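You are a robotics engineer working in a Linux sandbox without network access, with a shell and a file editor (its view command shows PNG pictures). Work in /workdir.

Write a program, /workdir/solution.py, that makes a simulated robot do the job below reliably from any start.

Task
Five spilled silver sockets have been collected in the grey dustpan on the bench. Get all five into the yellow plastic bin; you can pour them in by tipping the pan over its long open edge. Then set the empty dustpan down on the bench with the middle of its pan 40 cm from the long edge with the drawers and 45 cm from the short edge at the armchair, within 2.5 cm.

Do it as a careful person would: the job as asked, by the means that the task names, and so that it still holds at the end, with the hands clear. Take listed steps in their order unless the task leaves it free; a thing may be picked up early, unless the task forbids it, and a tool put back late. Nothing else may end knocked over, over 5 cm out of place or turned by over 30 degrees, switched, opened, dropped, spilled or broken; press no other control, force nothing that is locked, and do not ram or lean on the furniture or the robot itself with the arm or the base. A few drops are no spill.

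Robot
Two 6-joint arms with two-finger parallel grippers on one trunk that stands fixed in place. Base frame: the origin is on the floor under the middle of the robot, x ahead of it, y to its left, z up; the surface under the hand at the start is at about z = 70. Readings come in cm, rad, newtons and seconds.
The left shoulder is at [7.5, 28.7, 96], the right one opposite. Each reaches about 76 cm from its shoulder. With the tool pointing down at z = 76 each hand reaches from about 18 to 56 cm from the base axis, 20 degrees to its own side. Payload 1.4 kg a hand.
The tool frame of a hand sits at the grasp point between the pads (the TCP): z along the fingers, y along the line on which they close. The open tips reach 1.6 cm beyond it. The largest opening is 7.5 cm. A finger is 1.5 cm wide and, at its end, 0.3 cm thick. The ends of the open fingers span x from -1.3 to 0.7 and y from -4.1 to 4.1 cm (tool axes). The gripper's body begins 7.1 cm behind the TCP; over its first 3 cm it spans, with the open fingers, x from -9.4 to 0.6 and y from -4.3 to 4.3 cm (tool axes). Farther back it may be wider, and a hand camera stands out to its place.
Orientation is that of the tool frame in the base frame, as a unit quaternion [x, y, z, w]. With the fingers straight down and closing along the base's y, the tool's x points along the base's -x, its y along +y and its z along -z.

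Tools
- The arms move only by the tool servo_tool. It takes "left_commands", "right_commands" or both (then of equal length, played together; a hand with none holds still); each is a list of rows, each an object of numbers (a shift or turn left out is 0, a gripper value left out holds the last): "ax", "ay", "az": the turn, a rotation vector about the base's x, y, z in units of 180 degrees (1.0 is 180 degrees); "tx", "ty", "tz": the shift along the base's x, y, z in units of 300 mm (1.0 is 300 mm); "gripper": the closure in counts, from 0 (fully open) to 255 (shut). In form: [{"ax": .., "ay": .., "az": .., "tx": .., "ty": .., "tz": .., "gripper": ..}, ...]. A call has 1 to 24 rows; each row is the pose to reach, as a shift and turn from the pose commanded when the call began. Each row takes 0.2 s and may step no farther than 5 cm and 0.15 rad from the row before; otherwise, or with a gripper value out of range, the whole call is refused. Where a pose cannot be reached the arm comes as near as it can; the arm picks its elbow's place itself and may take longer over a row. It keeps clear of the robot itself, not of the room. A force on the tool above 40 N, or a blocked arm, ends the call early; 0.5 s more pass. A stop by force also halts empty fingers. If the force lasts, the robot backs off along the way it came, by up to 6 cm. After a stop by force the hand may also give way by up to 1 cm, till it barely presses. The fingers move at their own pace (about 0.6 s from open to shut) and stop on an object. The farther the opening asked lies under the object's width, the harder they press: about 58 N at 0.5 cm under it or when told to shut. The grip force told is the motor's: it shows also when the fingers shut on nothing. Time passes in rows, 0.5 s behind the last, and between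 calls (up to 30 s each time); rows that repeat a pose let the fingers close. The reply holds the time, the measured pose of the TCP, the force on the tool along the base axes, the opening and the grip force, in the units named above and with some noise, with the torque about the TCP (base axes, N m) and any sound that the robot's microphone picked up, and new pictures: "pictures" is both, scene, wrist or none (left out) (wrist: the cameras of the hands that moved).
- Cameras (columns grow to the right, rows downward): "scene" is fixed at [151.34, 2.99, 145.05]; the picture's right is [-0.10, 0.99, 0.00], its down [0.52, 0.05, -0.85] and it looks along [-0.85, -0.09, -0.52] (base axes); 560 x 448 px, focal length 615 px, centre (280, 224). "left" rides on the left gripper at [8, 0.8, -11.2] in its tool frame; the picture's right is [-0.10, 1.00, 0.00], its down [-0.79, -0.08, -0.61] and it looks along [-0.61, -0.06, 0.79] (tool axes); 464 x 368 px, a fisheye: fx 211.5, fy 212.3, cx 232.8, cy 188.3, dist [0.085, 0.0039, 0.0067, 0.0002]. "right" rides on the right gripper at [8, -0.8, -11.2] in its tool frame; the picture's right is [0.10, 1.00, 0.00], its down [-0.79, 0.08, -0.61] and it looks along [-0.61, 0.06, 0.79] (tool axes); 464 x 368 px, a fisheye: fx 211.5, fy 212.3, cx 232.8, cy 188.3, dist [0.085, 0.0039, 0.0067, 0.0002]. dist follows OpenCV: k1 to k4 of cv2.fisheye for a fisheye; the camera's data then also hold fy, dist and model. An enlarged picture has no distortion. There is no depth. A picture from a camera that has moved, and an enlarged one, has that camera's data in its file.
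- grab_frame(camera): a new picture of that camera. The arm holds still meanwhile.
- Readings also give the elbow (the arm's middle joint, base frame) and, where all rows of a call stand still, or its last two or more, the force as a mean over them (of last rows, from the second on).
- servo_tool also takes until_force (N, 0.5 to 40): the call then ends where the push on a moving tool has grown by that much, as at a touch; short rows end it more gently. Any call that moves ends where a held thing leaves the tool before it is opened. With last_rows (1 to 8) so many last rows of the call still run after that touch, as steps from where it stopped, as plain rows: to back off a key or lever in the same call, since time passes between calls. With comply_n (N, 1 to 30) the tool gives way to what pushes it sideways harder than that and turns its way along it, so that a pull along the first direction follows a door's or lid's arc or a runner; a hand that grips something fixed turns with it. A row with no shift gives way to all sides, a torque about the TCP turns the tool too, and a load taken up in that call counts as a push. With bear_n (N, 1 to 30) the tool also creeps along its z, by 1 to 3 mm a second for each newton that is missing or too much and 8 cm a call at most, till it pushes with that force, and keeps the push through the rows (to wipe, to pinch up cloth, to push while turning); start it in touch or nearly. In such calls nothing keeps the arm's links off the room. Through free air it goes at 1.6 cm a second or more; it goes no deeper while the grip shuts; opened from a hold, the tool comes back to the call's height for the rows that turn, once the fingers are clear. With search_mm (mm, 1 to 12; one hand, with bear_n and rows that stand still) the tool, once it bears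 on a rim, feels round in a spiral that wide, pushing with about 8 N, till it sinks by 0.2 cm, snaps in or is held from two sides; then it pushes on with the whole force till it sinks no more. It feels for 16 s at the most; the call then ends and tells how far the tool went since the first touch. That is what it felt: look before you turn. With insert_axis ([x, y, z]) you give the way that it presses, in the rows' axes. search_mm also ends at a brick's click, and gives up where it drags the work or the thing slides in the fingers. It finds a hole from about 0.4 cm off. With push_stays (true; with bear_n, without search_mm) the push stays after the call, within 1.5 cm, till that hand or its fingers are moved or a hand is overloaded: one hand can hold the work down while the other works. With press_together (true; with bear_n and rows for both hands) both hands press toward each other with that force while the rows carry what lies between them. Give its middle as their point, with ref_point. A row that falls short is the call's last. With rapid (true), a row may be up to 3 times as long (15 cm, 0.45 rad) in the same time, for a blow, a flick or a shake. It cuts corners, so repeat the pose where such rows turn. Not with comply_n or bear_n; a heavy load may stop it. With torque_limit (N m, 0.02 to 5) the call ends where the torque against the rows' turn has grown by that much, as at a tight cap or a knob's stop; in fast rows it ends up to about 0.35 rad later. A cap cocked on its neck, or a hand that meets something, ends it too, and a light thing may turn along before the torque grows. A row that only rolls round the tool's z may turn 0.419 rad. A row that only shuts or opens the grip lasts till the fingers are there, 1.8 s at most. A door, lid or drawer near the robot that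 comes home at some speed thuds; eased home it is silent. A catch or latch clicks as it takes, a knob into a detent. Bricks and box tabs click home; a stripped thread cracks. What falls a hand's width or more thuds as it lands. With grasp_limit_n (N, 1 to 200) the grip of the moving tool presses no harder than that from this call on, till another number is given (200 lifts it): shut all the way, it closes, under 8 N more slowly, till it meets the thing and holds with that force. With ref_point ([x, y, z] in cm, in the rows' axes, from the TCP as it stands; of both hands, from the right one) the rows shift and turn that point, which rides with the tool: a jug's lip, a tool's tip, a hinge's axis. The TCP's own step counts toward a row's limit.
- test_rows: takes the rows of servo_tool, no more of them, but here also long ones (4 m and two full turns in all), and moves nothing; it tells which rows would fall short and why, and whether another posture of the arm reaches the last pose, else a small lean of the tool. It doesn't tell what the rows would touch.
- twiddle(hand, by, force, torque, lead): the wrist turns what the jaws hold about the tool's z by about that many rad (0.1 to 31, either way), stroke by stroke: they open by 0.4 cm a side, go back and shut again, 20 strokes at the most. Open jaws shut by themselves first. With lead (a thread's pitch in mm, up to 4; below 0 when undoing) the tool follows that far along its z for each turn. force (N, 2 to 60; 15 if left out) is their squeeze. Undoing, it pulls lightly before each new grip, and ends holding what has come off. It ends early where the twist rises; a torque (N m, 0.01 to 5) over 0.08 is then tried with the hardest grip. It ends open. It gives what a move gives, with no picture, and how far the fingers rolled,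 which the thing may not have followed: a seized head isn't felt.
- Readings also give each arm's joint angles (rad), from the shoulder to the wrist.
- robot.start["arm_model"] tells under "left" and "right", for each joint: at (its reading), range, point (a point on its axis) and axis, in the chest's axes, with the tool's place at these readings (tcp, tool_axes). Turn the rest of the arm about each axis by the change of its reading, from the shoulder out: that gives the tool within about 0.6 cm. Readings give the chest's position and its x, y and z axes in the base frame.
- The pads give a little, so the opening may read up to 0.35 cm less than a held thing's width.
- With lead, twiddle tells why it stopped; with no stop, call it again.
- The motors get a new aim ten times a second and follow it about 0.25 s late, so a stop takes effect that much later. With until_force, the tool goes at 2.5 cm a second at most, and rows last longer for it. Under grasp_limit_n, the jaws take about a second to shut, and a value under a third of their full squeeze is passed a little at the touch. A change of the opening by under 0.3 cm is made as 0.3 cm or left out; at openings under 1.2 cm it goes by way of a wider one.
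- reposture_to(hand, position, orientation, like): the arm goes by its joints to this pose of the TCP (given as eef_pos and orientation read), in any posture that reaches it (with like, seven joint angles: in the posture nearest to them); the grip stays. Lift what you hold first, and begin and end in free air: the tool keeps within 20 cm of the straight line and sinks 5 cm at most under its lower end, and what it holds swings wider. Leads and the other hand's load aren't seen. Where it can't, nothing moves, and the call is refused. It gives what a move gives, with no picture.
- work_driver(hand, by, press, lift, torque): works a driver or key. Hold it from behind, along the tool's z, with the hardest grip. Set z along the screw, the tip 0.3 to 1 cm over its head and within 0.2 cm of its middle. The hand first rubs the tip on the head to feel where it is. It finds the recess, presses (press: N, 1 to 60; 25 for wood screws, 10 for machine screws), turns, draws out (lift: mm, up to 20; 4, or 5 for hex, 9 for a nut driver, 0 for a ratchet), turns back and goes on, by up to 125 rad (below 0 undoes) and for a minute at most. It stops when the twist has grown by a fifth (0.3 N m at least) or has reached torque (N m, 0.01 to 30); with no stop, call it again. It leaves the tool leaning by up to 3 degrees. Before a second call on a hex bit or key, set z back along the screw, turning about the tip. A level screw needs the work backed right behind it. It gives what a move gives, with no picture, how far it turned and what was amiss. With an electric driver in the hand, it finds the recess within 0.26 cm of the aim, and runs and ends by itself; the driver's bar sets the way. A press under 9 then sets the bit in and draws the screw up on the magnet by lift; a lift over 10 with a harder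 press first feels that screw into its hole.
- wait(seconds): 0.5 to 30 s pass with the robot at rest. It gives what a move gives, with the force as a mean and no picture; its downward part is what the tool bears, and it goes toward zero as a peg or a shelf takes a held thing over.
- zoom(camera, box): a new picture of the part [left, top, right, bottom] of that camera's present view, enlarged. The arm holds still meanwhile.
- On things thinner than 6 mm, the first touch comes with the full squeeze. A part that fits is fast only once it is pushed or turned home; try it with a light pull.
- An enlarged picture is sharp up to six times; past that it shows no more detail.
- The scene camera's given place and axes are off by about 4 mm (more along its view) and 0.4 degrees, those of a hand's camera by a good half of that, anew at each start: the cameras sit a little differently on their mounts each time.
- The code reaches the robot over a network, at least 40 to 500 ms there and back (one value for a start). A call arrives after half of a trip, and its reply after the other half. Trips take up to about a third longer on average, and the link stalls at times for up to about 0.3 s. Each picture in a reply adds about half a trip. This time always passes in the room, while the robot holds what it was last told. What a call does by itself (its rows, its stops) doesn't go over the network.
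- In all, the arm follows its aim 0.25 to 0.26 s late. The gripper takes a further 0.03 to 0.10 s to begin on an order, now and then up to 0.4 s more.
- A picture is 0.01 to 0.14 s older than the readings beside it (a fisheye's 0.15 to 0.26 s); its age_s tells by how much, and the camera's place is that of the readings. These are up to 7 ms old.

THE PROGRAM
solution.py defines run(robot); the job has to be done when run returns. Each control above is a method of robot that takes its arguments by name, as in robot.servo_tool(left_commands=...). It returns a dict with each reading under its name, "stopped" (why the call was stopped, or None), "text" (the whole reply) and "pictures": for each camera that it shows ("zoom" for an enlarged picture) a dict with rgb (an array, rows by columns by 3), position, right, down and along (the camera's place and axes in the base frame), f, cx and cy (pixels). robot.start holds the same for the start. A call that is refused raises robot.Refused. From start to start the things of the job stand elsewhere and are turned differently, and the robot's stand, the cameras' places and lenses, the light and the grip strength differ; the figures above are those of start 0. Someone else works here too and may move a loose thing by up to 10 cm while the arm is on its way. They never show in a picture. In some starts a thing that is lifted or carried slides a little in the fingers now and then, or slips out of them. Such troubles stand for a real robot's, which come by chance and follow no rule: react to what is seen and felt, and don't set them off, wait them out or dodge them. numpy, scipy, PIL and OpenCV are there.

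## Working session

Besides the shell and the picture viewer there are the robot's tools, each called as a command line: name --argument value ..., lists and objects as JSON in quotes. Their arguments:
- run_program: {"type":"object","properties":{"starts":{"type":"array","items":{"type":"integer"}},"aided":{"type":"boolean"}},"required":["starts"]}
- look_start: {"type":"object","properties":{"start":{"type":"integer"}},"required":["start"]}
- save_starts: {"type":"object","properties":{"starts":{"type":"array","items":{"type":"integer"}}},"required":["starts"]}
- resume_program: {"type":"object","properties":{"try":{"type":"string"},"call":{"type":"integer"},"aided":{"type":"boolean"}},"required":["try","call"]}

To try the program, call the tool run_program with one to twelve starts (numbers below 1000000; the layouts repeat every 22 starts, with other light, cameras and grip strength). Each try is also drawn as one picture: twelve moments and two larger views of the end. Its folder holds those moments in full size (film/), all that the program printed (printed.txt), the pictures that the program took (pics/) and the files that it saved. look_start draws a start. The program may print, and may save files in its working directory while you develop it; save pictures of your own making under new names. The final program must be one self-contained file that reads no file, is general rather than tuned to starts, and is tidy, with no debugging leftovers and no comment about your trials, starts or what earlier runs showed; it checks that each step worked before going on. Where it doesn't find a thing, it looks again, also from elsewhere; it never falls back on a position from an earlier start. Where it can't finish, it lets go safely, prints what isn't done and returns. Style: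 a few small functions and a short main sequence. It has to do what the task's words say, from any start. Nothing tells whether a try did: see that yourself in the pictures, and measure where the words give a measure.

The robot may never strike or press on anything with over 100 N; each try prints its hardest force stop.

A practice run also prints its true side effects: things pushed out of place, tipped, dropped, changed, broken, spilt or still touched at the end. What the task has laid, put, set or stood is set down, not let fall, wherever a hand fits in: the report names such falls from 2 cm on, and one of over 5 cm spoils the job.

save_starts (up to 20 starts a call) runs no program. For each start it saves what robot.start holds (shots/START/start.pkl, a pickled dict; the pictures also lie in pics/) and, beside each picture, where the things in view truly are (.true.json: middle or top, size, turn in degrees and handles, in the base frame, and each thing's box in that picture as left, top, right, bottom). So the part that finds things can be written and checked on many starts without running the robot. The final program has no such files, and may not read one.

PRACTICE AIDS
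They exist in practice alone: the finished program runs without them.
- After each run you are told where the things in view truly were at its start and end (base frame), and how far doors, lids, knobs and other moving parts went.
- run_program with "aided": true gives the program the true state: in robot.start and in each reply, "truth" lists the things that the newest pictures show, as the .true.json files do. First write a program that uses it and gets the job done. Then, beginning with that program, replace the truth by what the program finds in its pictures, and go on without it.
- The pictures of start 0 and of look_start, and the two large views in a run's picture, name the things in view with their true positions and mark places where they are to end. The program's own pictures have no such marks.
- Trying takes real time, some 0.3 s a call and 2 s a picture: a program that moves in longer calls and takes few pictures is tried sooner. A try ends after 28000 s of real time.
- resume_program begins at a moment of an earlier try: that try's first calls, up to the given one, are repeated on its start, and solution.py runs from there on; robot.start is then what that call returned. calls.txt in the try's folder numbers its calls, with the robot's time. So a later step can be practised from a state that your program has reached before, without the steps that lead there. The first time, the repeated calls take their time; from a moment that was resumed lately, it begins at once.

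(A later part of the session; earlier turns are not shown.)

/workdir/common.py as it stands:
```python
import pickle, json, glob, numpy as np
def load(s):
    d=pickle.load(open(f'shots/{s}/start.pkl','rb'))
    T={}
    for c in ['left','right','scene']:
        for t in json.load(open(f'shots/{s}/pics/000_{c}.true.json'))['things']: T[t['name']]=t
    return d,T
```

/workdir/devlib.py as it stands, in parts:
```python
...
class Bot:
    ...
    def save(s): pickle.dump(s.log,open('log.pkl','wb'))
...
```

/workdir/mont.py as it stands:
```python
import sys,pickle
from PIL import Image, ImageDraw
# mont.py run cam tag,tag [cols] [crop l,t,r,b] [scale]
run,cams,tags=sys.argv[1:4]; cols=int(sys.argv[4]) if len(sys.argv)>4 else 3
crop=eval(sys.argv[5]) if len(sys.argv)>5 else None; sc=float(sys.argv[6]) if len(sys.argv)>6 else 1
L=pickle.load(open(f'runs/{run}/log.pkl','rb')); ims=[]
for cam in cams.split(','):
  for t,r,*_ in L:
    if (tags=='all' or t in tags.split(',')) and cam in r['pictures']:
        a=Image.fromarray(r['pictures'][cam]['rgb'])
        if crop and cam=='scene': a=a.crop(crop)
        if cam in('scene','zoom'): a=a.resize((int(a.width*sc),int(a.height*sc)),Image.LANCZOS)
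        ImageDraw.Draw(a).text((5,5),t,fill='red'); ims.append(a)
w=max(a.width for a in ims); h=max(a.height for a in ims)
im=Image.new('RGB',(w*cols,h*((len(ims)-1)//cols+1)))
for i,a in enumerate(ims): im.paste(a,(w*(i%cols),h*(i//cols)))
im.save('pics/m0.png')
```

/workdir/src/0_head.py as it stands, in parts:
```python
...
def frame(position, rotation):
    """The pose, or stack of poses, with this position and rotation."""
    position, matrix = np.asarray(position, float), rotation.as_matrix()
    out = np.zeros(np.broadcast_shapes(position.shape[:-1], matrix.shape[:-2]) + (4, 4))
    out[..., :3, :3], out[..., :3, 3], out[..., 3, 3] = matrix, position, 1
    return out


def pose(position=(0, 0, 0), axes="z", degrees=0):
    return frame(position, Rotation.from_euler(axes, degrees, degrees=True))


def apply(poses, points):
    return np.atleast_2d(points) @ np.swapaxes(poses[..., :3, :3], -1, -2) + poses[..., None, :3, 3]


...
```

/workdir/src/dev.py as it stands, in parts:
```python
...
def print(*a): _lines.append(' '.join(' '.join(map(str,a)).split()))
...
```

View /workdir/runs/010_start19/film.png

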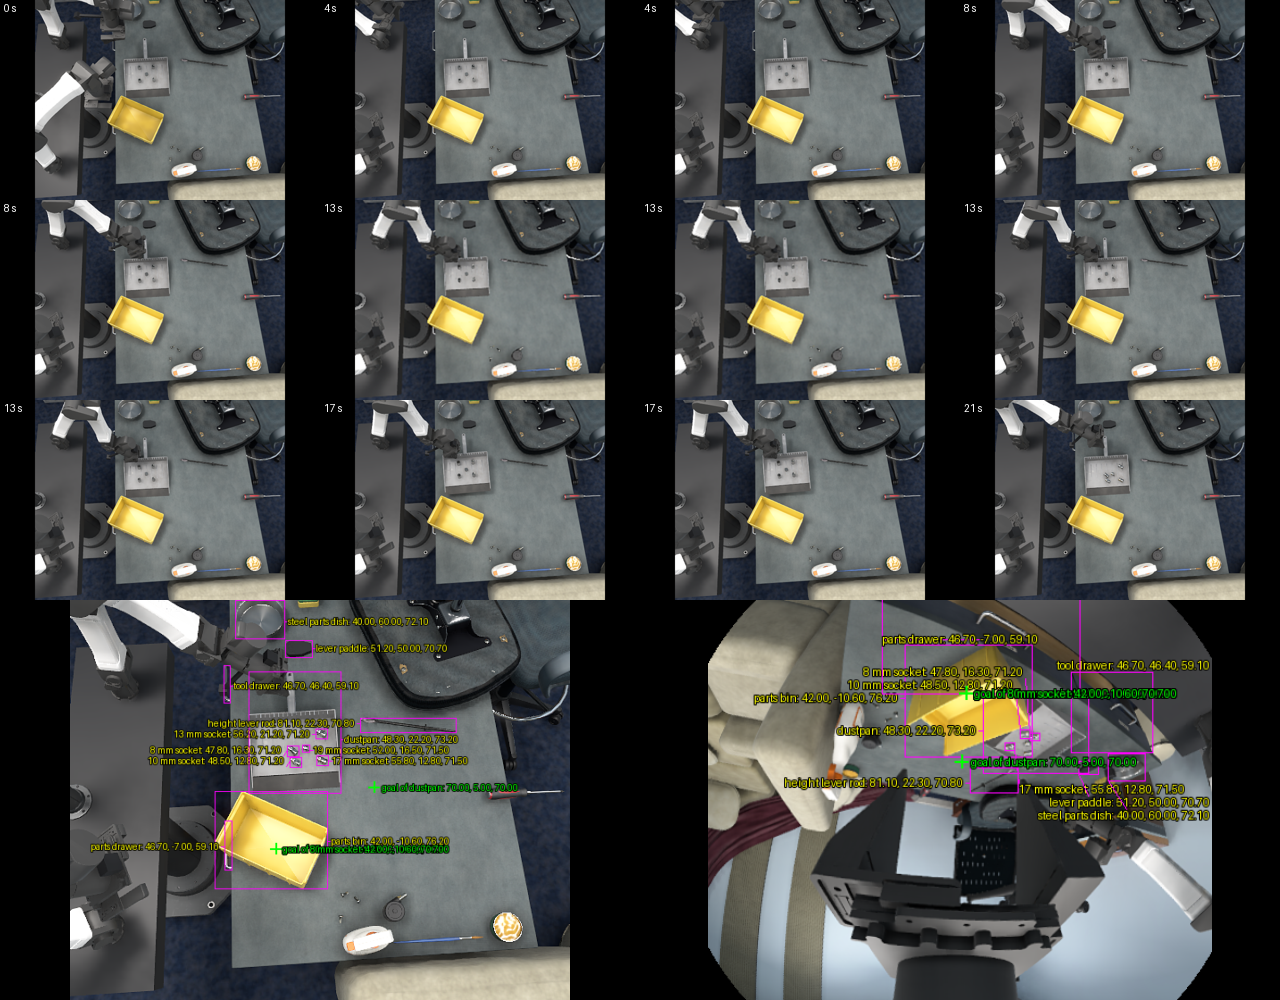

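run_program --starts '[19,41,5,6,7,14]' --aided true

```text
start 19: the program ran to its end; ended at 57 s after 47 calls; force stops 0; side effects: none; picture: runs/011_start19/film.png
truly, at the start (base frame, cm): 19 mm socket middle [48.0, 17.0, 71.8], turned -90.0 degrees; parts bin middle [42.0, -10.6, 76.2], turned 62.0 degrees; 17 mm socket middle [52.0, 13.0, 71.8], turned -90.0 degrees; 13 mm socket middle [52.0, 21.0, 71.7], turned -90.0 degrees; 10 mm socket middle [44.0, 13.0, 71.8], turned -90.0 degrees; 8 mm socket middle [44.0, 21.0, 71.7], turned -90.0 degrees; dustpan middle [48.0, 20.8, 73.2], turned -90.0 degrees; repair bench top top [79.0, -8.0, 70.0], turned -90.0 degrees; lever paddle middle [51.2, 50.0, 70.7], turned -90.0 degrees
truly, at the end (base frame, cm): 19 mm socket middle [36.5, -11.6, 71.8], turned 44.0 degrees; parts bin middle [42.0, -10.7, 76.2], turned 62.0 degrees; 17 mm socket middle [45.0, -14.8, 71.8], turned 96.0 degrees; 13 mm socket middle [44.2, -17.9, 72.8], turned 36.0 degrees; 10 mm socket middle [50.5, -15.7, 71.2], turned 142.0 degrees; 8 mm socket middle [45.3, -17.8, 71.3], turned -120.0 degrees; dustpan middle [70.0, 11.3, 73.2], turned -90.0 degrees; repair bench top top [79.0, -8.0, 70.0], turned -90.0 degrees
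truly, parts that move: tool drawer slides from 0 (shut) to 330 (open) mm: 0 at the start, 0 to 0 on the way, 0 at the end; parts drawer slides from 0 (shut) to 330 (open) mm: 0 at the start, 0 to 0 on the way, 0 at the end; spray bottle trigger turns from 0 (shut) to 20 (open) degrees: -0 at the start, -0 to -0 on the way, -0 at the end

start 41: the program ran to its end; ended at 64 s after 47 calls; force stops 0; side effects: none; picture: runs/011_start41/film.png
truly, at the start (base frame, cm): 19 mm socket middle [48.0, 17.0, 71.8], turned -90.0 degrees; parts bin middle [42.0, -10.6, 76.2], turned 62.0 degrees; 17 mm socket middle [52.0, 13.0, 71.8], turned -90.0 degrees; 13 mm socket middle [52.0, 21.0, 71.7], turned -90.0 degrees; 10 mm socket middle [44.0, 13.0, 71.8], turned -90.0 degrees; 8 mm socket middle [44.0, 21.0, 71.7], turned -90.0 degrees; dustpan middle [48.0, 20.8, 73.2], turned -90.0 degrees; repair bench top top [79.0, -8.0, 70.0], turned -90.0 degrees; lever paddle middle [51.2, 50.0, 70.7], turned -90.0 degrees
truly, at the end (base frame, cm): 19 mm socket middle [39.7, -8.3, 71.5], turned 1.0 degrees; parts bin middle [42.0, -10.6, 76.2], turned 62.0 degrees; 17 mm socket middle [37.1, -9.0, 71.4], turned 13.0 degrees; 13 mm socket middle [48.2, -20.1, 71.3], turned -32.0 degrees; 10 mm socket middle [41.5, -17.0, 71.8], turned 84.0 degrees; 8 mm socket middle [44.2, -16.0, 71.2], turned 104.0 degrees; dustpan middle [70.0, 11.3, 73.2], turned -90.0 degrees; repair bench top top [79.0, -8.0, 70.0], turned -90.0 degrees
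truly, parts that move: tool drawer slides from 0 (shut) to 330 (open) mm: 0 at the start, 0 to 0 on the way, 0 at the end; parts drawer slides from 0 (shut) to 330 (open) mm: 0 at the start, 0 to 0 on the way, 0 at the end

start 5: the program ran to its end; ended at 56 s after 34 calls; force stops 0; side effects: dustpan is still touched; picture: runs/011_start5/film.png
truly, at the start (base frame, cm): 19 mm socket middle [43.1, 3.6, 71.8], turned -45.0 degrees; parts bin middle [65.3, -24.4, 76.2], turned -122.0 degrees; 17 mm socket middle [48.8, 3.6, 71.8], turned -45.0 degrees; 13 mm socket middle [43.1, 9.2, 71.7], turned -45.0 degrees; 10 mm socket middle [43.1, -2.1, 71.8], turned -45.0 degrees; 8 mm socket middle [37.5, 3.6, 71.7], turned -45.0 degrees; dustpan middle [40.5, 6.2, 73.2], turned -45.0 degrees; repair bench top top [82.7, 7.8, 70.0], turned -45.0 degrees; lever paddle middle [22.0, 29.1, 70.7], turned -45.0 degrees; steel parts dish middle [7.1, 28.3, 72.1], turned -45.0 degrees; tool drawer middle [21.4, 23.4, 59.1], slid to 0.0 (shut 0.0, open 33.0)
truly, at the end (base frame, cm): parts bin middle [65.3, -24.5, 76.2], turned -122.0 degrees; dustpan middle [61.6, 12.5, 76.2], turned -33.0 degrees; repair bench top top [82.7, 7.8, 70.0], turned -45.0 degrees; height lever rod middle [62.8, 30.8, 70.8], turned -58.0 degrees; parts drawer middle [59.2, -14.3, 59.1], slid to 0.0 (shut 0.0, open 33.0); spare plate screw middle [80.3, -17.5, 70.4], turned -25.0 degrees; lever paddle middle [22.0, 29.1, 70.7], turned -45.0 degrees; spare plate screw middle [83.6, -16.5, 70.4], turned 85.0 degrees; worn castor middle [57.6, 33.1, 122.9], turned -45.0 degrees; steel parts dish middle [7.1, 28.3, 72.1], turned -45.0 degrees; worn castor wheel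 middle [57.9, 32.9, 124.5], turned to -0.0 degrees (shut 0.0, open 360.0); spare castor middle [92.5, -11.3, 72.4], turned -15.0 degrees; spare castor wheel middle [92.4, -12.9, 72.4], turned to -0.0 degrees (shut 0.0, open 360.0)
truly, parts that move: tool drawer slides from 0 (shut) to 330 (open) mm: 0 at the start, 0 to 0 on the way, 0 at the end; worn castor wheel turns from 0 (shut) to 360 (open) degrees: -0 at the start, -0 to -0 on the way, -0 at the end; third castor wheel turns from 0 (shut) to 360 (open) degrees: -0 at the start, -0 to -0 on the way, -0 at the end; parts drawer slides from 0 (shut) to 330 (open) mm: 0 at the start, 0 to 0 on the way, 0 at the end; spray bottle trigger turns from 0 (shut) to 20 (open) degrees: -0 at the start, -0 to -0 on the way, -0 at the end; spare castor wheel turns from 0 (shut) to 360 (open) degrees: -0 at the start, -0 to -0 on the way, -0 at the end
CRASH

start 6: the program ran to its end; ended at 56 s after 37 calls; force stops 0; side effects: dustpan is still touched; picture: runs/011_start6/film.png
truly, at the start (base frame, cm): 19 mm socket middle [39.6, 7.1, 71.8], turned -45.0 degrees; parts bin middle [59.8, -20.8, 76.2], turned -140.0 degrees; 17 mm socket middle [45.2, 7.1, 71.8], turned -45.0 degrees; 13 mm socket middle [39.6, 12.7, 71.7], turned -45.0 degrees; 10 mm socket middle [39.6, 1.4, 71.8], turned -45.0 degrees; 8 mm socket middle [33.9, 7.1, 71.7], turned -45.0 degrees; dustpan middle [36.9, 9.7, 73.2], turned -45.0 degrees; repair bench top top [79.2, 11.3, 70.0], turned -45.0 degrees; lever paddle middle [18.5, 32.6, 70.7], turned -45.0 degrees; tool drawer middle [17.9, 26.9, 59.1], slid to 0.0 (shut 0.0, open 33.0)
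truly, at the end (base frame, cm): parts bin middle [59.9, -20.8, 76.2], turned -140.0 degrees; 17 mm socket middle [62.3, -27.2, 71.4], turned 166.0 degrees; 13 mm socket middle [65.2, -19.9, 71.2], turned -106.0 degrees; 8 mm socket middle [69.2, -23.8, 71.2], turned -38.0 degrees; dustpan middle [57.5, 16.6, 74.3], turned -37.0 degrees; repair bench top top [79.2, 11.3, 70.0], turned -45.0 degrees; height lever rod middle [59.3, 34.3, 70.8], turned -58.0 degrees; parts drawer middle [55.6, -10.8, 59.1], slid to 0.0 (shut 0.0, open 33.0); lever paddle middle [18.5, 32.6, 70.7], turned -45.0 degrees; tool drawer middle [17.9, 26.9, 59.1], slid to 0.0 (shut 0.0, open 33.0); spare plate screw middle [76.8, -14.0, 70.4], turned -25.0 degrees; worn castor middle [54.1, 36.6, 122.9], turned -45.0 degrees; near right plate screw middle [53.5, 54.0, 76.7], turned -30.0 degrees; worn castor wheel middle [54.3, 36.4, 124.5], turned to -0.0 degrees (shut 0.0, open 360.0); spare plate screw middle [80.1, -13.0, 70.4], turned 85.0 degrees; spare castor middle [89.0, -7.8, 72.4], turned -15.0 degrees
truly, parts that move: tool drawer slides from 0 (shut) to 330 (open) mm: 0 at the start, 0 to 0 on the way, 0 at the end; worn castor wheel turns from 0 (shut) to 360 (open) degrees: -0 at the start, -0 to -0 on the way, -0 at the end; parts drawer slides from 0 (shut) to 330 (open) mm: 0 at the start, 0 to 0 on the way, 0 at the end; third castor wheel turns from 0 (shut) to 360 (open) degrees: -0 at the start, -0 to -0 on the way, -0 at the end
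CRASH

start 7: the program ran to its end; ended at 88 s after 75 calls; force stops 0; side effects: none; picture: runs/011_start7/film.png
truly, at the start (base frame, cm): 19 mm socket middle [43.1, 10.6, 71.8], turned -45.0 degrees; parts bin middle [61.9, -15.4, 76.2], turned -85.0 degrees; 17 mm socket middle [48.8, 10.6, 71.8], turned -45.0 degrees; 13 mm socket middle [43.1, 16.3, 71.7], turned -45.0 degrees; 10 mm socket middle [43.1, 5.0, 71.8], turned -45.0 degrees; 8 mm socket middle [37.5, 10.6, 71.7], turned -45.0 degrees; dustpan middle [40.5, 13.3, 73.2], turned -45.0 degrees; repair bench top top [82.7, 14.8, 70.0], turned -45.0 degrees; lever paddle middle [22.0, 36.2, 70.7], turned -45.0 degrees; steel parts dish middle [7.1, 35.4, 72.1], turned -45.0 degrees; worn castor middle [57.6, 40.2, 122.9], turned -45.0 degrees; worn castor wheel middle [57.9, 39.9, 124.5], turned to -0.0 degrees (shut 0.0, open 360.0)
truly, at the end (base frame, cm): parts bin middle [62.0, -15.5, 76.2], turned -85.0 degrees; 17 mm socket middle [66.3, -19.7, 71.4], turned 120.0 degrees; 13 mm socket middle [61.1, -21.5, 71.2], turned -91.0 degrees; 10 mm socket middle [69.3, -12.8, 71.3], turned -46.0 degrees; 8 mm socket middle [59.6, -17.5, 71.2], turned -61.0 degrees; dustpan middle [62.2, 20.8, 73.2], turned -31.0 degrees; repair bench top top [82.7, 14.8, 70.0], turned -45.0 degrees; lever paddle middle [22.0, 36.2, 70.7], turned -45.0 degrees; steel parts dish middle [7.1, 35.4, 72.1], turned -45.0 degrees; worn castor middle [57.6, 40.2, 122.9], turned -45.0 degrees; worn castor wheel middle [57.9, 39.9, 124.5], turned to -0.0 degrees (shut 0.0, open 360.0)
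truly, parts that move: worn castor wheel turns from 0 (shut) to 360 (open) degrees: -0 at the start, -0 to -0 on the way, -0 at the end; tool drawer slides from 0 (shut) to 330 (open) mm: 0 at the start, 0 to 0 on the way, 0 at the end; parts drawer slides from 0 (shut) to 330 (open) mm: 0 at the start, 0 to 0 on the way, 0 at the end; third castor wheel turns from 0 (shut) to 360 (open) degrees: -0 at the start, -0 to -0 on the way, -0 at the end; spray bottle trigger turns from 0 (shut) to 20 (open) degrees: -0 at the start, -0 to -0 on the way, -0 at the end; lever keeper screw turns from 0 (shut) to 1080 (open) degrees: 0 at the start, 0 to 0 on the way, 0 at the end; keeper tab washer turns from 0 (shut) to 180 (open) degrees: -0 at the start, -0 to -0 on the way, -0 at the end

start 14: the program ran to its end; ended at 104 s after 75 calls; force stops 0; side effects: none; picture: runs/011_start14/film.png
truly, at the start (base frame, cm): 19 mm socket middle [46.7, 7.1, 71.8], turned -45.0 degrees; parts bin middle [59.7, -17.2, 76.2], turned -62.0 degrees; 17 mm socket middle [52.3, 7.1, 71.8], turned -45.0 degrees; 13 mm socket middle [46.7, 12.8, 71.7], turned -45.0 degrees; 10 mm socket middle [46.7, 1.4, 71.8], turned -45.0 degrees; 8 mm socket middle [41.0, 7.1, 71.7], turned -45.0 degrees; dustpan middle [44.0, 9.8, 73.2], turned -45.0 degrees; repair bench top top [86.3, 11.3, 70.0], turned -45.0 degrees; lever paddle middle [25.5, 32.6, 70.7], turned -45.0 degrees; steel parts dish middle [10.6, 31.8, 72.1], turned -45.0 degrees; worn castor middle [61.2, 36.6, 122.9], turned -45.0 degrees; tool drawer middle [25.0, 27.0, 59.1], slid to 0.0 (shut 0.0, open 33.0); worn castor wheel middle [61.4, 36.4, 124.5], turned to -0.0 degrees (shut 0.0,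 open 360.0)
truly, at the end (base frame, cm): parts bin middle [59.7, -17.4, 76.2], turned -62.0 degrees; 17 mm socket middle [59.3, -23.8, 71.4], turned -71.0 degrees; 13 mm socket middle [66.9, -10.4, 72.0], turned -91.0 degrees; 10 mm socket middle [64.6, -19.3, 71.2], turned 179.0 degrees; 8 mm socket middle [63.0, -21.2, 71.3], turned -145.0 degrees; dustpan middle [66.8, 18.5, 73.2], turned -50.0 degrees; repair bench top top [86.3, 11.3, 70.0], turned -45.0 degrees; third castor wheel middle [32.2, 51.6, 124.5], turned to -0.0 degrees (shut 0.0, open 360.0); lever paddle middle [25.5, 32.6, 70.7], turned -45.0 degrees; steel parts dish middle [10.6, 31.8, 72.1], turned -45.0 degrees
truly, parts that move: tool drawer slides from 0 (shut) to 330 (open) mm: 0 at the start, 0 to 0 on the way, 0 at the end; worn castor wheel turns from 0 (shut) to 360 (open) degrees: -0 at the start, -0 to -0 on the way, -0 at the end; third castor wheel turns from 0 (shut) to 360 (open) degrees: -0 at the start, -0 to -0 on the way, -0 at the end; parts drawer slides from 0 (shut) to 330 (open) mm: 0 at the start, 0 to 0 on the way, 0 at the end; lever keeper screw turns from 0 (shut) to 1080 (open) degrees: 0 at the start, 0 to 0 on the way, 0 at the end; keeper tab washer turns from 0 (shut) to 180 (open) degrees: -0 at the start, -0 to -0 on the way, -0 at the end; gas lift socket turns from 0 (shut) to 12 (open) degrees: -0 at the start, -0 to -0 on the way, -0 at the end
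```

```bash
cd /workdir && sed -n 7,30p runs/011_start19/log.txt | cut -c1-200; for s in 5 6; do echo == $s; sed -n 7,30p runs/011_start$s/log.txt | grep -v '^ ' | cut -c1-300; done
```

```text
plan left [ 0. 0.64 -0.77] -73.04307670100943
#15 left 16 t 17.2 [41.7 26. 76.5] F [ 3 -1 -8] open 0.26 TRUE [48. 16. 74.1][-88.9 -3.6 -0.9]
#18 left 11 t 20.3 [44.9 25.4 88.6] F [ 0 -1 -7] open 0.26 TRUE [51.4 15.3 87.2][-89.2 -6.7 7.8]
#19 left 10 t 22.9 [40.6 13.1 91.3] F [-4 7 -4] open 0.26 TRUE [49.7 5.8 90. ][-75.5 -4.2 11.4]
#23 left 10 t 26.0 [39.4 10.7 90.5] F [0 0 0] open 0.26 TRUE [49. 3.5 90.9][-74.8 -2.2 29.3]
#26 left 12 t 29.3 [38.8 9.6 93.4] F [ 0 6 -5] open 0.26 TRUE [48.5 2.6 91.6][-73.3 11.4 28. ]
#27 left 9 t 31.8 [39.8 7.6 96.9] F [-1 4 -5] open 0.26 heard: thud TRUE [49.6 0.9 93.7][-72.9 20.5 28. ]
#28 left 8 t 34.0 [40.2 5.7 99.4] F [-1 6 -3] open 0.26 heard: thud, thud, thud TRUE [50. -0.2 94.7][-71.9 28.9 24.5]
#29 left 9 t 36.5 [ 41. 3.1 101.3] F [-2 11 -6] open 0.26 TRUE [50.5 -2. 95.1][-72.6 39.6 24.1]
#32 left 13 t 40.2 [39.3 12.1 92.6] F [ 1 -1 -2] open 0.26 TRUE [48.3 5.2 89.4][-72.1 1.6 -0.3]
place [0. 0. 0.] -89.99999999999999
#33 left 10 t 42.8 [62.9 14.8 89.1] F [-12 3 -3] open 0.26 TRUE [69.5 5.4 86.2][-86.2 -3.1 -3. ]
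#34 left 9 t 45.2 [62.9 15. 77.3] F [ 5 -2 -2] open 0.26 TRUE [69.2 5.4 74. ][-88. -1.6 -3.7]
#37 left 5 t 47.1 [63.9 14.8 73.6] F [1 0 1] open 0.26 TRUE [70.1 5.4 70.5][-90. -0.8 0. ]
#38 left 4 t 48.6 [63.7 15. 73.1] F [-3 1 2] open 0.26 TRUE [70. 5.5 70. ][-90. 0. 0.]
#42 left 3 t 50.5 [63.8 14.9 73.2] F [-6 1 3] open 4.49 TRUE [70. 5.5 70. ][-90. 0. 0.]
#43 left 8 t 52.6 [67.4 14.6 82.7] F [-13 4 1] open 4.49 TRUE [70. 5.5 70. ][-90. 0. 0.]
#44 left 18 t 56.8 [ 19.9 23.3 110.3] F [2 1 2] open 7.51 TRUE [70. 5.5 70. ][-90. 0. 0.]
error [0. 0.5 0. ]
== 5
plan right [ 0. 0.64 -0.77] -22.04644575102732
#15 right 16 t 21.6 [32.5 5.2 76.1] F [ 3 4 -6] open 0.27 TRUE [43.5 0.3 72.3][-41.1 -6.6 -1.4]
#18 right 13 t 26.0 [35.8 9. 90. ] F [ 1 -2 -7] open 0.27 TRUE [47.2 5. 87. ][-41.7 -7.8 9.5]
#19 right 14 t 29.7 [45.5 -8.7 93.6] F [-11 -2 -5] open 0.27 TRUE [56.9 -8.7 90.8][-24.7 -4.3 11. ]
#23 right 11 t 34.2 [ 46.9 -11. 92.6] F [ 1 1 -1] open 0.27 TRUE [58.4 -9.9 91.2][-23. -2. 29.]
#26 right 11 t 38.2 [ 48.2 -12.3 95.2] F [-4 1 -2] open 0.27 TRUE [ 59.2 -10.8 91.6][-22.4 11.3 28.1]
#27 right 9 t 40.8 [ 50.4 -13.2 98.6] F [-11 1 -5] open 0.27 TRUE [ 60.9 -11.5 93.5][-22.5 21. 28.1]
#28 right 7 t 43.1 [ 52.6 -13.7 101.3] F [-11 4 -6] open 0.27 heard: thud, thud, thud, thud TRUE [ 62.4 -11.6 95.3][-21.6 28.6 29.1]
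#29 right 9 t 46.1 [ 55.2 -15.2 103.1] F [-1 0 -3] open 0.27 TRUE [ 63.9 -12.8 95.6][-22.5 39.5 27.1]
#32 right 13 t 50.5 [46.4 -9.7 93.6] F [ 1 1 -1] open 0.27 TRUE [57.3 -9.6 89.2][-20.9 1. 1. ]
place [0. 0. 0.] -35.00000000000001
#33 right 10 t 53.4 [54.2 11.1 89.8] F [-11 -9 -3] open 0.27 TRUE [65.1 8.2 84.1][-32.2 -1. -2.3]
#34 right 9 t 56.0 [55.5 12.4 78. ] F [-4 -4 0] open 0.27 right hand out of reach, approached as far as the arm can: row 9 (row 9: the arm is stretched; short by 0.7 cm and 0.0 rad) TRUE [66.4 9.2 73. ][-33.3 -0.8 -2.5]
Traceback (most recent call last):
== 6
plan right [ 0. 0.64 -0.77] -28.81822490825337
#15 right 15 t 20.6 [28.9 8.3 75.9] F [ 3 5 -6] open 0.29 TRUE [42.2 4. 72.1][-39.4 -8.2 -2.8]
#18 right 14 t 24.9 [31.8 13.2 90.1] F [ 0 -2 -7] open 0.29 TRUE [45.1 9.7 86.9][-40.7 -8.1 9.3]
#19 right 14 t 28.6 [40.2 -3.6 93.1] F [-1 1 -6] open 0.29 TRUE [52.7 -4.4 88.8][-31.8 -1.9 7.8]
#23 right 12 t 32.9 [41.4 -6.1 93.3] F [ 1 1 -1] open 0.29 TRUE [54.5 -5.4 91.4][-29.7 -1.2 30.1]
#26 right 11 t 36.6 [42.6 -7.6 95.9] F [-3 0 -4] open 0.29 TRUE [55.4 -6.6 91.7][-29.7 11.8 28.6]
#27 right 9 t 39.2 [44.9 -8.7 99.7] F [-7 1 -4] open 0.29 TRUE [57.2 -7.5 93.8][-30.8 22.9 28.2]
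#28 right 7 t 41.4 [ 47.3 -9.9 102.4] F [-5 1 -4] open 0.29 heard: thud, thud, thud TRUE [59.2 -8.2 95.6][-30.6 29.4 29.2]
#29 right 9 t 44.1 [ 50. -11.3 104.2] F [-10 1 -5] open 0.29 heard: thud TRUE [61.1 -8.9 95.9][-31.2 40.4 28.5]
#32 right 13 t 48.2 [40.5 -5.5 94.2] F [-3 -2 -3] open 0.29 TRUE [52.6 -5.4 89.2][-24.4 -0.4 -2.5]
place [0. 0. 0.] -40.000000000000014
#33 right 9 t 50.9 [48.6 14.9 90.6] F [-12 -13 -6] open 0.29 TRUE [60.5 11.7 84. ][-34.8 -2.4 -4.6]
#34 right 9 t 53.5 [50.2 16.4 78.8] F [-1 -2 -2] open 0.29 TRUE [62.6 13.8 73.6][-36.3 -2.3 3.6]
#37 right 5 t 55.6 [52. 18.3 79.9] F [-6 -7 1] open 0.29 right hand out of reach, approached as far as the arm can: row 3 (row 3: the arm is stretched; short by 0.5 cm and 0.017 rad) TRUE [62. 12.9 71.3][-37.1 -1.4 -4.6]
Traceback (most recent call last):
```

```bash
cd /workdir && python - <<'E'
import pickle
for run in ('010_start19','011_start19'):
    L=pickle.load(open(f'runs/{run}/log.pkl','rb'))
    for i in (13,15,16,17,18):
        t,r,n,kw=L[i]; T={x['name']:x for x in r.get('truth') or []}; d=T.get('dustpan')
        print(run,i,n,r.get('clock'),r.get('left_gripper_force'),r.get('left_moment'),r.get('left_orientation'),d and (d['centre'],d['tilt'],d['foot_top_z'],d['handles']))
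print(L[18][1].keys()); print(L[16][1].keys()); print(L[16][1]['text'])
E
cat runs/010_start19/calls.txt | head -20; ls runs/010_start19 runs/010_start19/film
```

```text
010_start19 13 servo_tool 13.2 51.2 [-0.3, 0.06, -0.14] [-0.003, 0.936, -0.005, 0.352] ([48.0, 21.0, 73.2], 0, [70.0, 76.4], [[48.1, 32.9, 74.9]])
010_start19 15 servo_tool 17.2 51.3 [0.34, 0.2, 0.01] [-0.026, 0.934, -0.041, 0.355] ([48.0, 21.9, 76.9], 4, [72.4, 81.4], [[47.7, 33.9, 77.9]])
010_start19 16 grab_frame None None None None ([48.0, 21.9, 76.9], 4, [72.4, 81.4], [[47.7, 33.9, 77.9]])
010_start19 17 grab_frame None None None None ([48.0, 21.9, 76.9], 4, [72.4, 81.4], [[47.7, 33.9, 77.9]])
010_start19 18 servo_tool 20.5 30.2 [0.01, 0.02, -0.03] [-0.032, 0.888, -0.084, 0.451] ([48.3, 22.2, 73.2], 0, [70.0, 76.4], [[48.2, 34.0, 74.9]])
011_start19 13 servo_tool 13.2 51.2 [-0.29, 0.19, -0.14] [-0.004, 0.937, -0.006, 0.349] ([48.0, 21.1, 73.2], 0, [70.0, 76.4], [[48.0, 32.9, 74.9]])
011_start19 15 servo_tool 17.2 51.3 [0.31, 0.23, 0.02] [-0.025, 0.934, -0.041, 0.353] ([47.9, 21.9, 76.9], 4, [72.5, 81.4], [[47.7, 33.9, 77.9]])
011_start19 16 grab_frame None None None None ([47.9, 21.9, 76.9], 4, [72.5, 81.4], [[47.7, 33.9, 77.9]])
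011_start19 17 grab_frame None None None None ([47.9, 21.9, 76.9], 4, [72.5, 81.4], [[47.6, 33.9, 77.9]])
011_start19 18 servo_tool 20.3 51.4 [0.35, 0.13, -0.01] [-0.036, 0.91, -0.068, 0.407] ([50.9, 21.4, 89.7], 10, [82.9, 96.5], [[50.5, 33.4, 90.0]])
dict_keys(['stopped', 'text', 'clock', 'left_eef_pos', 'left_orientation', 'left_force', 'left_moment', 'left_opening', 'left_gripper_force', 'left_joint angles', 'left_elbow', 'right_eef_pos', 'right_orientation', 'right_force', 'right_moment', 'right_opening', 'right_gripper_force', 'right_joint angles', 'right_elbow', "left joints allow a turn about the tool's z of", 'chest position', 'chest axes', 'truth', 'pictures'])
dict_keys(['stopped', 'text', 'taken', 'truth', 'pictures'])
taken
1 2.0 s servo_tool
2 4.4 s servo_tool
3 4.5 s grab_frame
4 4.6 s grab_frame
5 4.7 s grab_frame
6 7.8 s servo_tool
7 7.9 s grab_frame
8 8.0 s grab_frame
9 8.2 s grab_frame
10 9.4 s servo_tool
11 11.4 s servo_tool
12 11.6 s grab_frame
13 13.2 s servo_tool
14 13.3 s grab_frame
15 17.2 s servo_tool
16 17.3 s grab_frame
17 17.4 s grab_frame
18 20.5 s servo_tool
runs/010_start19:
calls.txt
film
film.png
log.pkl
log.txt
pics
printed.txt
solution.py

runs/010_start19/film:
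00_0s.png
01_4s.png
02_4s.png
03_8s.png
04_8s.png
05_13s.png
06_13s.png
07_13s.png
08_13s.png
09_17s.png
10_17s.png
11_21s.png
```

```bash
cd /workdir && python mont.py 011_start7 scene,left,right watch,hover,over,released 4 && python -c "
from PIL import Image
im=Image.open('pics/m0.png'); print(im.size)"; python - <<'E'
import pickle
from PIL import Image, ImageDraw
L=pickle.load(open('/workdir/runs/011_start7/log.pkl','rb'))
tags=['watch','hover','over']
im=Image.new('RGB',(560+464*2,448*3))
for j,tag in enumerate(tags):
    for i,c in enumerate(['scene','left','right']):
        p=next(r['pictures'][c] for t,r,*_ in L if t==tag and c in r['pictures'])
        im.paste(Image.fromarray(p['rgb']),([0,560,1024][i],448*j))
im.save('/workdir/pics/m0.png')
E
```

```text
(2240, 2240)
```

View /workdir/pics/m0.png

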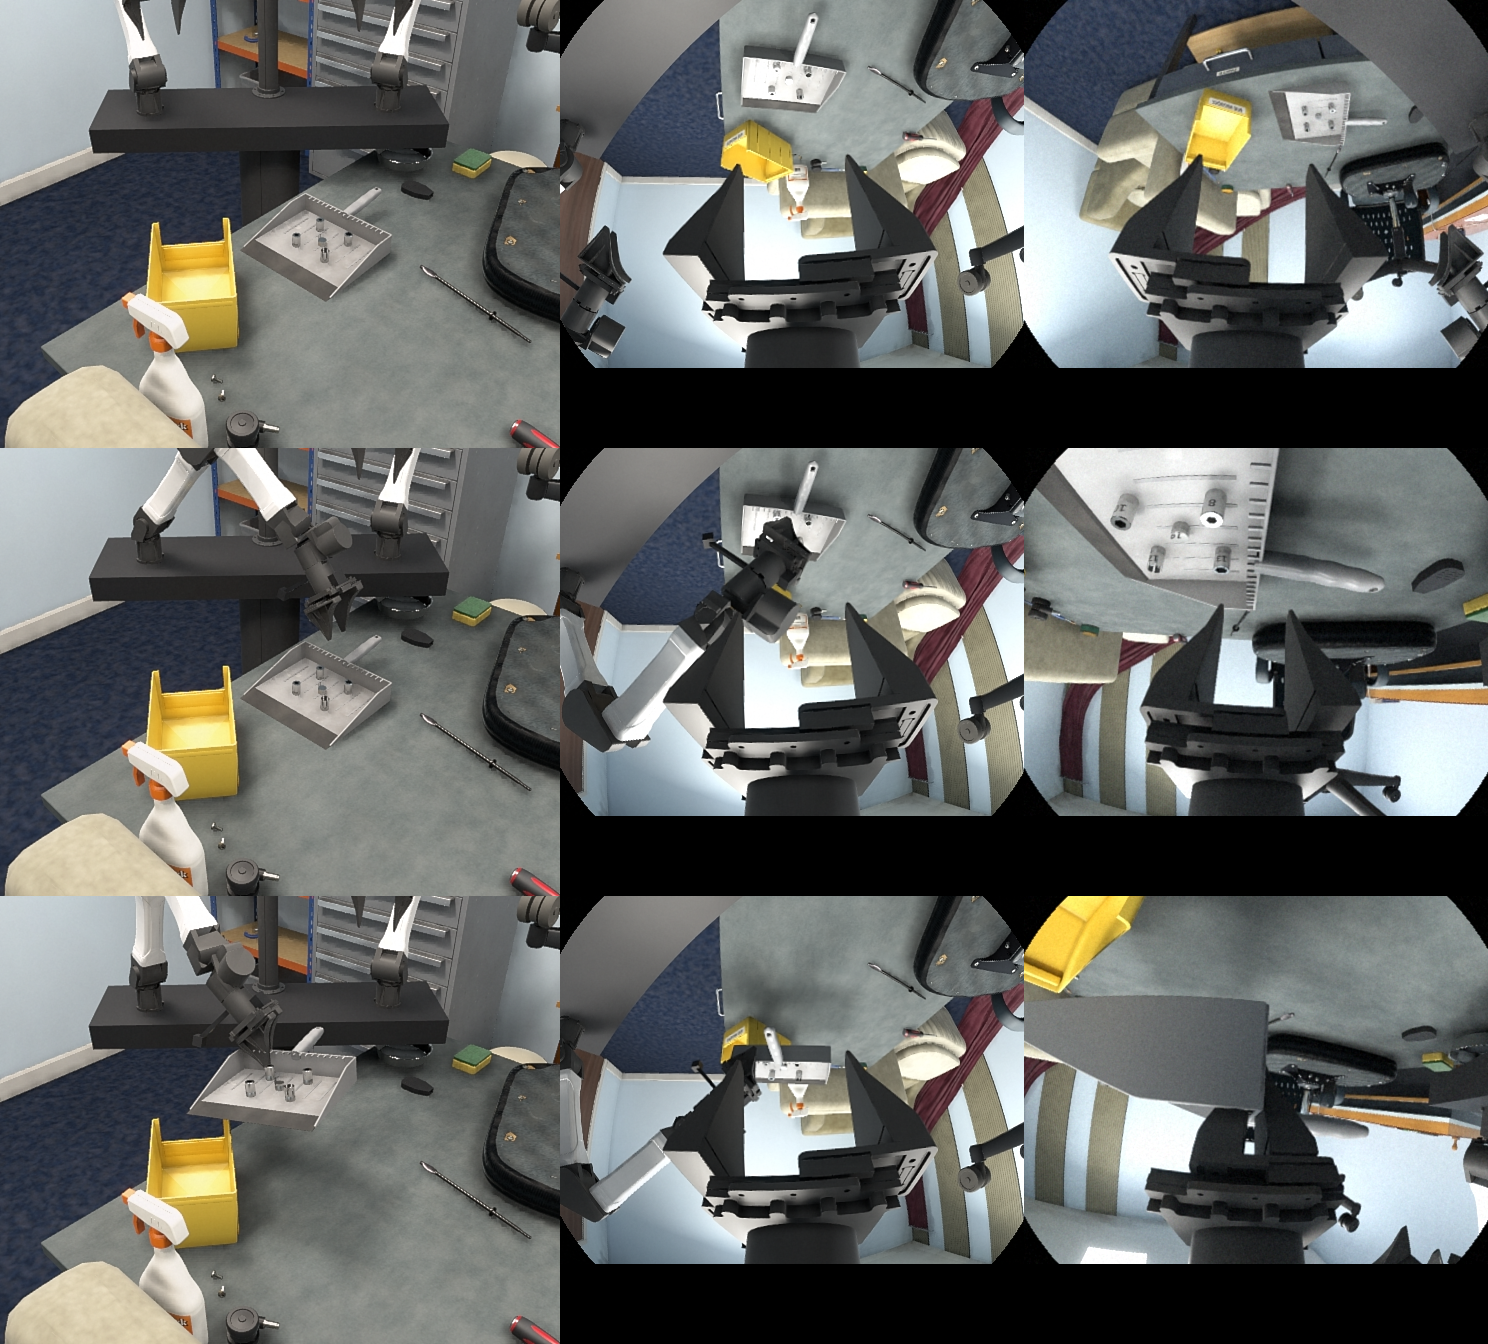

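```bash
cd /workdir
python - <<'E'
import numpy as np, cv2, pickle
exec(open('src/0_head.py').read())
from common import load
np.set_printoptions(precision=3,suppress=True,linewidth=200)
d,T=load(3)
for c in ('scene','left'): print({k:(v if k!='rgb' else v.shape) for k,v in d['pictures'][c].items()})
def proj(p,X):
    q=(X-p['position'])@np.array([p['right'],p['down'],p['along']]).T
    if 'dist' in p:
        r=np.hypot(q[:,0],q[:,1]); th=np.arctan2(r,q[:,2]); td=th*(1+sum(k*th**(2*i+2) for i,k in enumerate(p['dist'])))
        return q[:,:2]*(td/r)[:,None]*[p['f'],p['fy']]+[p['cx'],p['cy']]
    return q[:,:2]/q[:,2:]*p['f']+[p['cx'],p['cy']]
R={}
for s in range(40):
    d,T=load(s); t=T['dustpan']; pan=pose([*t['centre'][:2],70],'z',t['yaw'])@pose([5.8,0,0]); b=T['parts bin']
    for c in ('scene',):
        p=d['pictures'][c]; im=cv2.GaussianBlur(p['rgb'].astype(np.float32),(0,0),1.5)+2
        for n,X in dict(bench=apply(pan,[[x,y,0] for x in (5,10,15,20) for y in (18,22,26,30)]),pan=apply(pan,[[5,y,.4] for y in range(-8,9,2)]),carpet=apply(pan,[[x,-26,0] for x in range(10,56,3)]),bin=np.array([b['centre']])).items():
            u=proj(p,X).astype(int).clip(0,[559,447]); v=np.log(np.median(im[u[:,1],u[:,0]],0)); R.setdefault(n,[]).append([np.exp(v[1]),v[0]-v[1],v[2]-v[1]])
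for n,v in R.items(): print(n,np.percentile(v,[0,10,50,90,100],axis=0).T)
print((np.array(R['pan'])-R['bench']).std(0),(np.array(R['pan'])-R['bench']).mean(0))
E
```

```text
{'position': array([145.86,   3.4 , 158.11]), 'right': array([-0.1  ,  0.995,  0.   ]), 'down': array([ 0.62 ,  0.062, -0.782]), 'along': array([-0.778, -0.078, -0.623]), 'f': 615.4, 'cx': 280.0, 'cy': 224.0, 'age_s': 0.014, 'rgb': (448, 560, 3)}
{'position': array([ 17.35,  10.96, 112.9 ]), 'right': array([ 0.101,  0.995, -0.007]), 'down': array([ 0.788, -0.075,  0.611]), 'along': array([ 0.607, -0.067, -0.792]), 'f': 211.5, 'cx': 232.8, 'cy': 188.3, 'fy': 212.3, 'dist': array([0.085, 0.004, 0.007, 0.   ]), 'model': 'fisheye', 'age_s': 0.237, 'rgb': (368, 464, 3)}
bench [[112.263 124.056 140.398 150.624 169.261]
 [ -0.158  -0.133  -0.072  -0.026   0.001]
 [ -0.068  -0.033   0.01    0.048   0.062]]
pan [[139.669 149.219 177.303 201.813 221.893]
 [ -0.085  -0.053  -0.004   0.038   0.125]
 [ -0.963  -0.061   0.007   0.047   0.061]]
carpet [[ 40.214  50.045  58.185 139.142 180.201]
 [ -0.286  -0.208  -0.107   0.054   0.213]
 [ -1.024  -0.345   0.211   0.32    0.34 ]]
bin [[ 62.277 201.408 248.55  256.546 256.99 ]
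 [ -0.021  -0.003   0.014   0.116   0.165]
 [ -0.885  -0.786  -0.536  -0.224  -0.004]]
[15.536  0.025  0.156] [37.149  0.07  -0.03 ]
```

```bash
cd /workdir && cat > src/1_vision.py <<'E'


# ---------------------------------------------------------------- seeing

def sampled(step, *polylines):
    """Points along the polylines, each paired with a point a little farther along."""
    pairs = []
    for line in map(np.array, polylines):
        for start, end in zip(line, line[1:]):
            length = norm(end - start)
            points = np.linspace(start, end, 2 * int(np.ceil(length / step)) + 1)[1::2]
            pairs.append(np.stack([points, points + 0.1 * (end - start) / length], 1))
    return np.concatenate(pairs)


class View:
    """A picture, with its camera's stated pose and the best estimate of the true one."""

    def __init__(self, picture):
        self.picture, self.on_hand = picture, "dist" in picture
        axes = np.column_stack([picture["right"], picture["down"], picture["along"]])
        self.stated = self.camera = frame(picture["position"], Rotation.from_matrix(axes))
        self.rgb = np.ascontiguousarray(picture["rgb"])
        levels = np.log(cv2.GaussianBlur(self.rgb.astype(np.float32), (0, 0), 1.0) + 4)
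        self.light, self.tint = levels[..., 1], levels[..., ::2] - levels[..., 1:2]

    def project(self, points):
        """The pixels of points that are given in the camera's frame."""
        lens, off_axis = self.picture, norm(points[..., :2], axis=-1, keepdims=True) + 1e-9
        angle = np.minimum(np.arctan2(off_axis, points[..., 2:]), 1.5)
        radius = angle * np.polyval([*lens["dist"][::-1], 1], angle ** 2) if self.on_hand else np.tan(angle)
        return (points[..., :2] * (radius / off_axis) * [lens["f"], lens.get("fy", lens["f"])]
                + [lens["cx"] - 0.5, lens["cy"] - 0.5])
E
cat > data.py <<'E'
import pickle,glob
def pics(run,tag,nth=0):
    L=pickle.load(open(f'/workdir/runs/{run}/log.pkl','rb')); out={}; T={}; k=-1; last=None
    for t,r,name,kw in L:
        if t==tag and last!=tag: k+=1
        last=t
        if k>nth or (k==nth and (t!=tag or name=='servo_tool')): break
        for x in r.get('truth') or []: T[x['name']]=x
        if t==tag and k==nth: out.update(r['pictures'])
    return out,T
E
python - <<'E'
exec(open('src/0_head.py').read()+open('src/1_vision.py').read())
from data import pics
from PIL import Image
rows=[]
for run in ('011_start41','011_start6','010_start11'):
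    P,T=pics(run,'watch'); row=[]
    for c in ('scene','left','right'):
        v=View(P[c]); g=np.array([[x,y,70] for x in range(50,91,3) for y in range(-10,26,3)])
        u=np.round(v.project(apply(inv(v.camera),g))).astype(int).clip(0,np.array(v.rgb.shape[1::-1])-1)
        t0=np.median(v.tint[u[:,1],u[:,0]],0); l0=np.median(v.light[u[:,1],u[:,0]])
        m=(np.abs(v.tint-t0).max(-1)<.04)&(np.abs(v.light-l0)<.4)
        e=cv2.Canny(cv2.GaussianBlur(v.rgb,(0,0),.7),30,60,L2gradient=True)
        im=v.rgb.copy(); im[m]=im[m]*.6+[0,100,0]; y=(v.tint[...,1]<-.25)&(v.tint[...,0]<.25); im[y]=im[y]*.5+[0,0,127]; im[e>0]=[255,0,0]
        row.append(np.pad(im,((0,448-im.shape[0]),(0,0),(0,0))))
    rows.append(np.hstack(row))
Image.fromarray(np.vstack(rows)).save('pics/m0.png')
E
```

```text
(no output)
```

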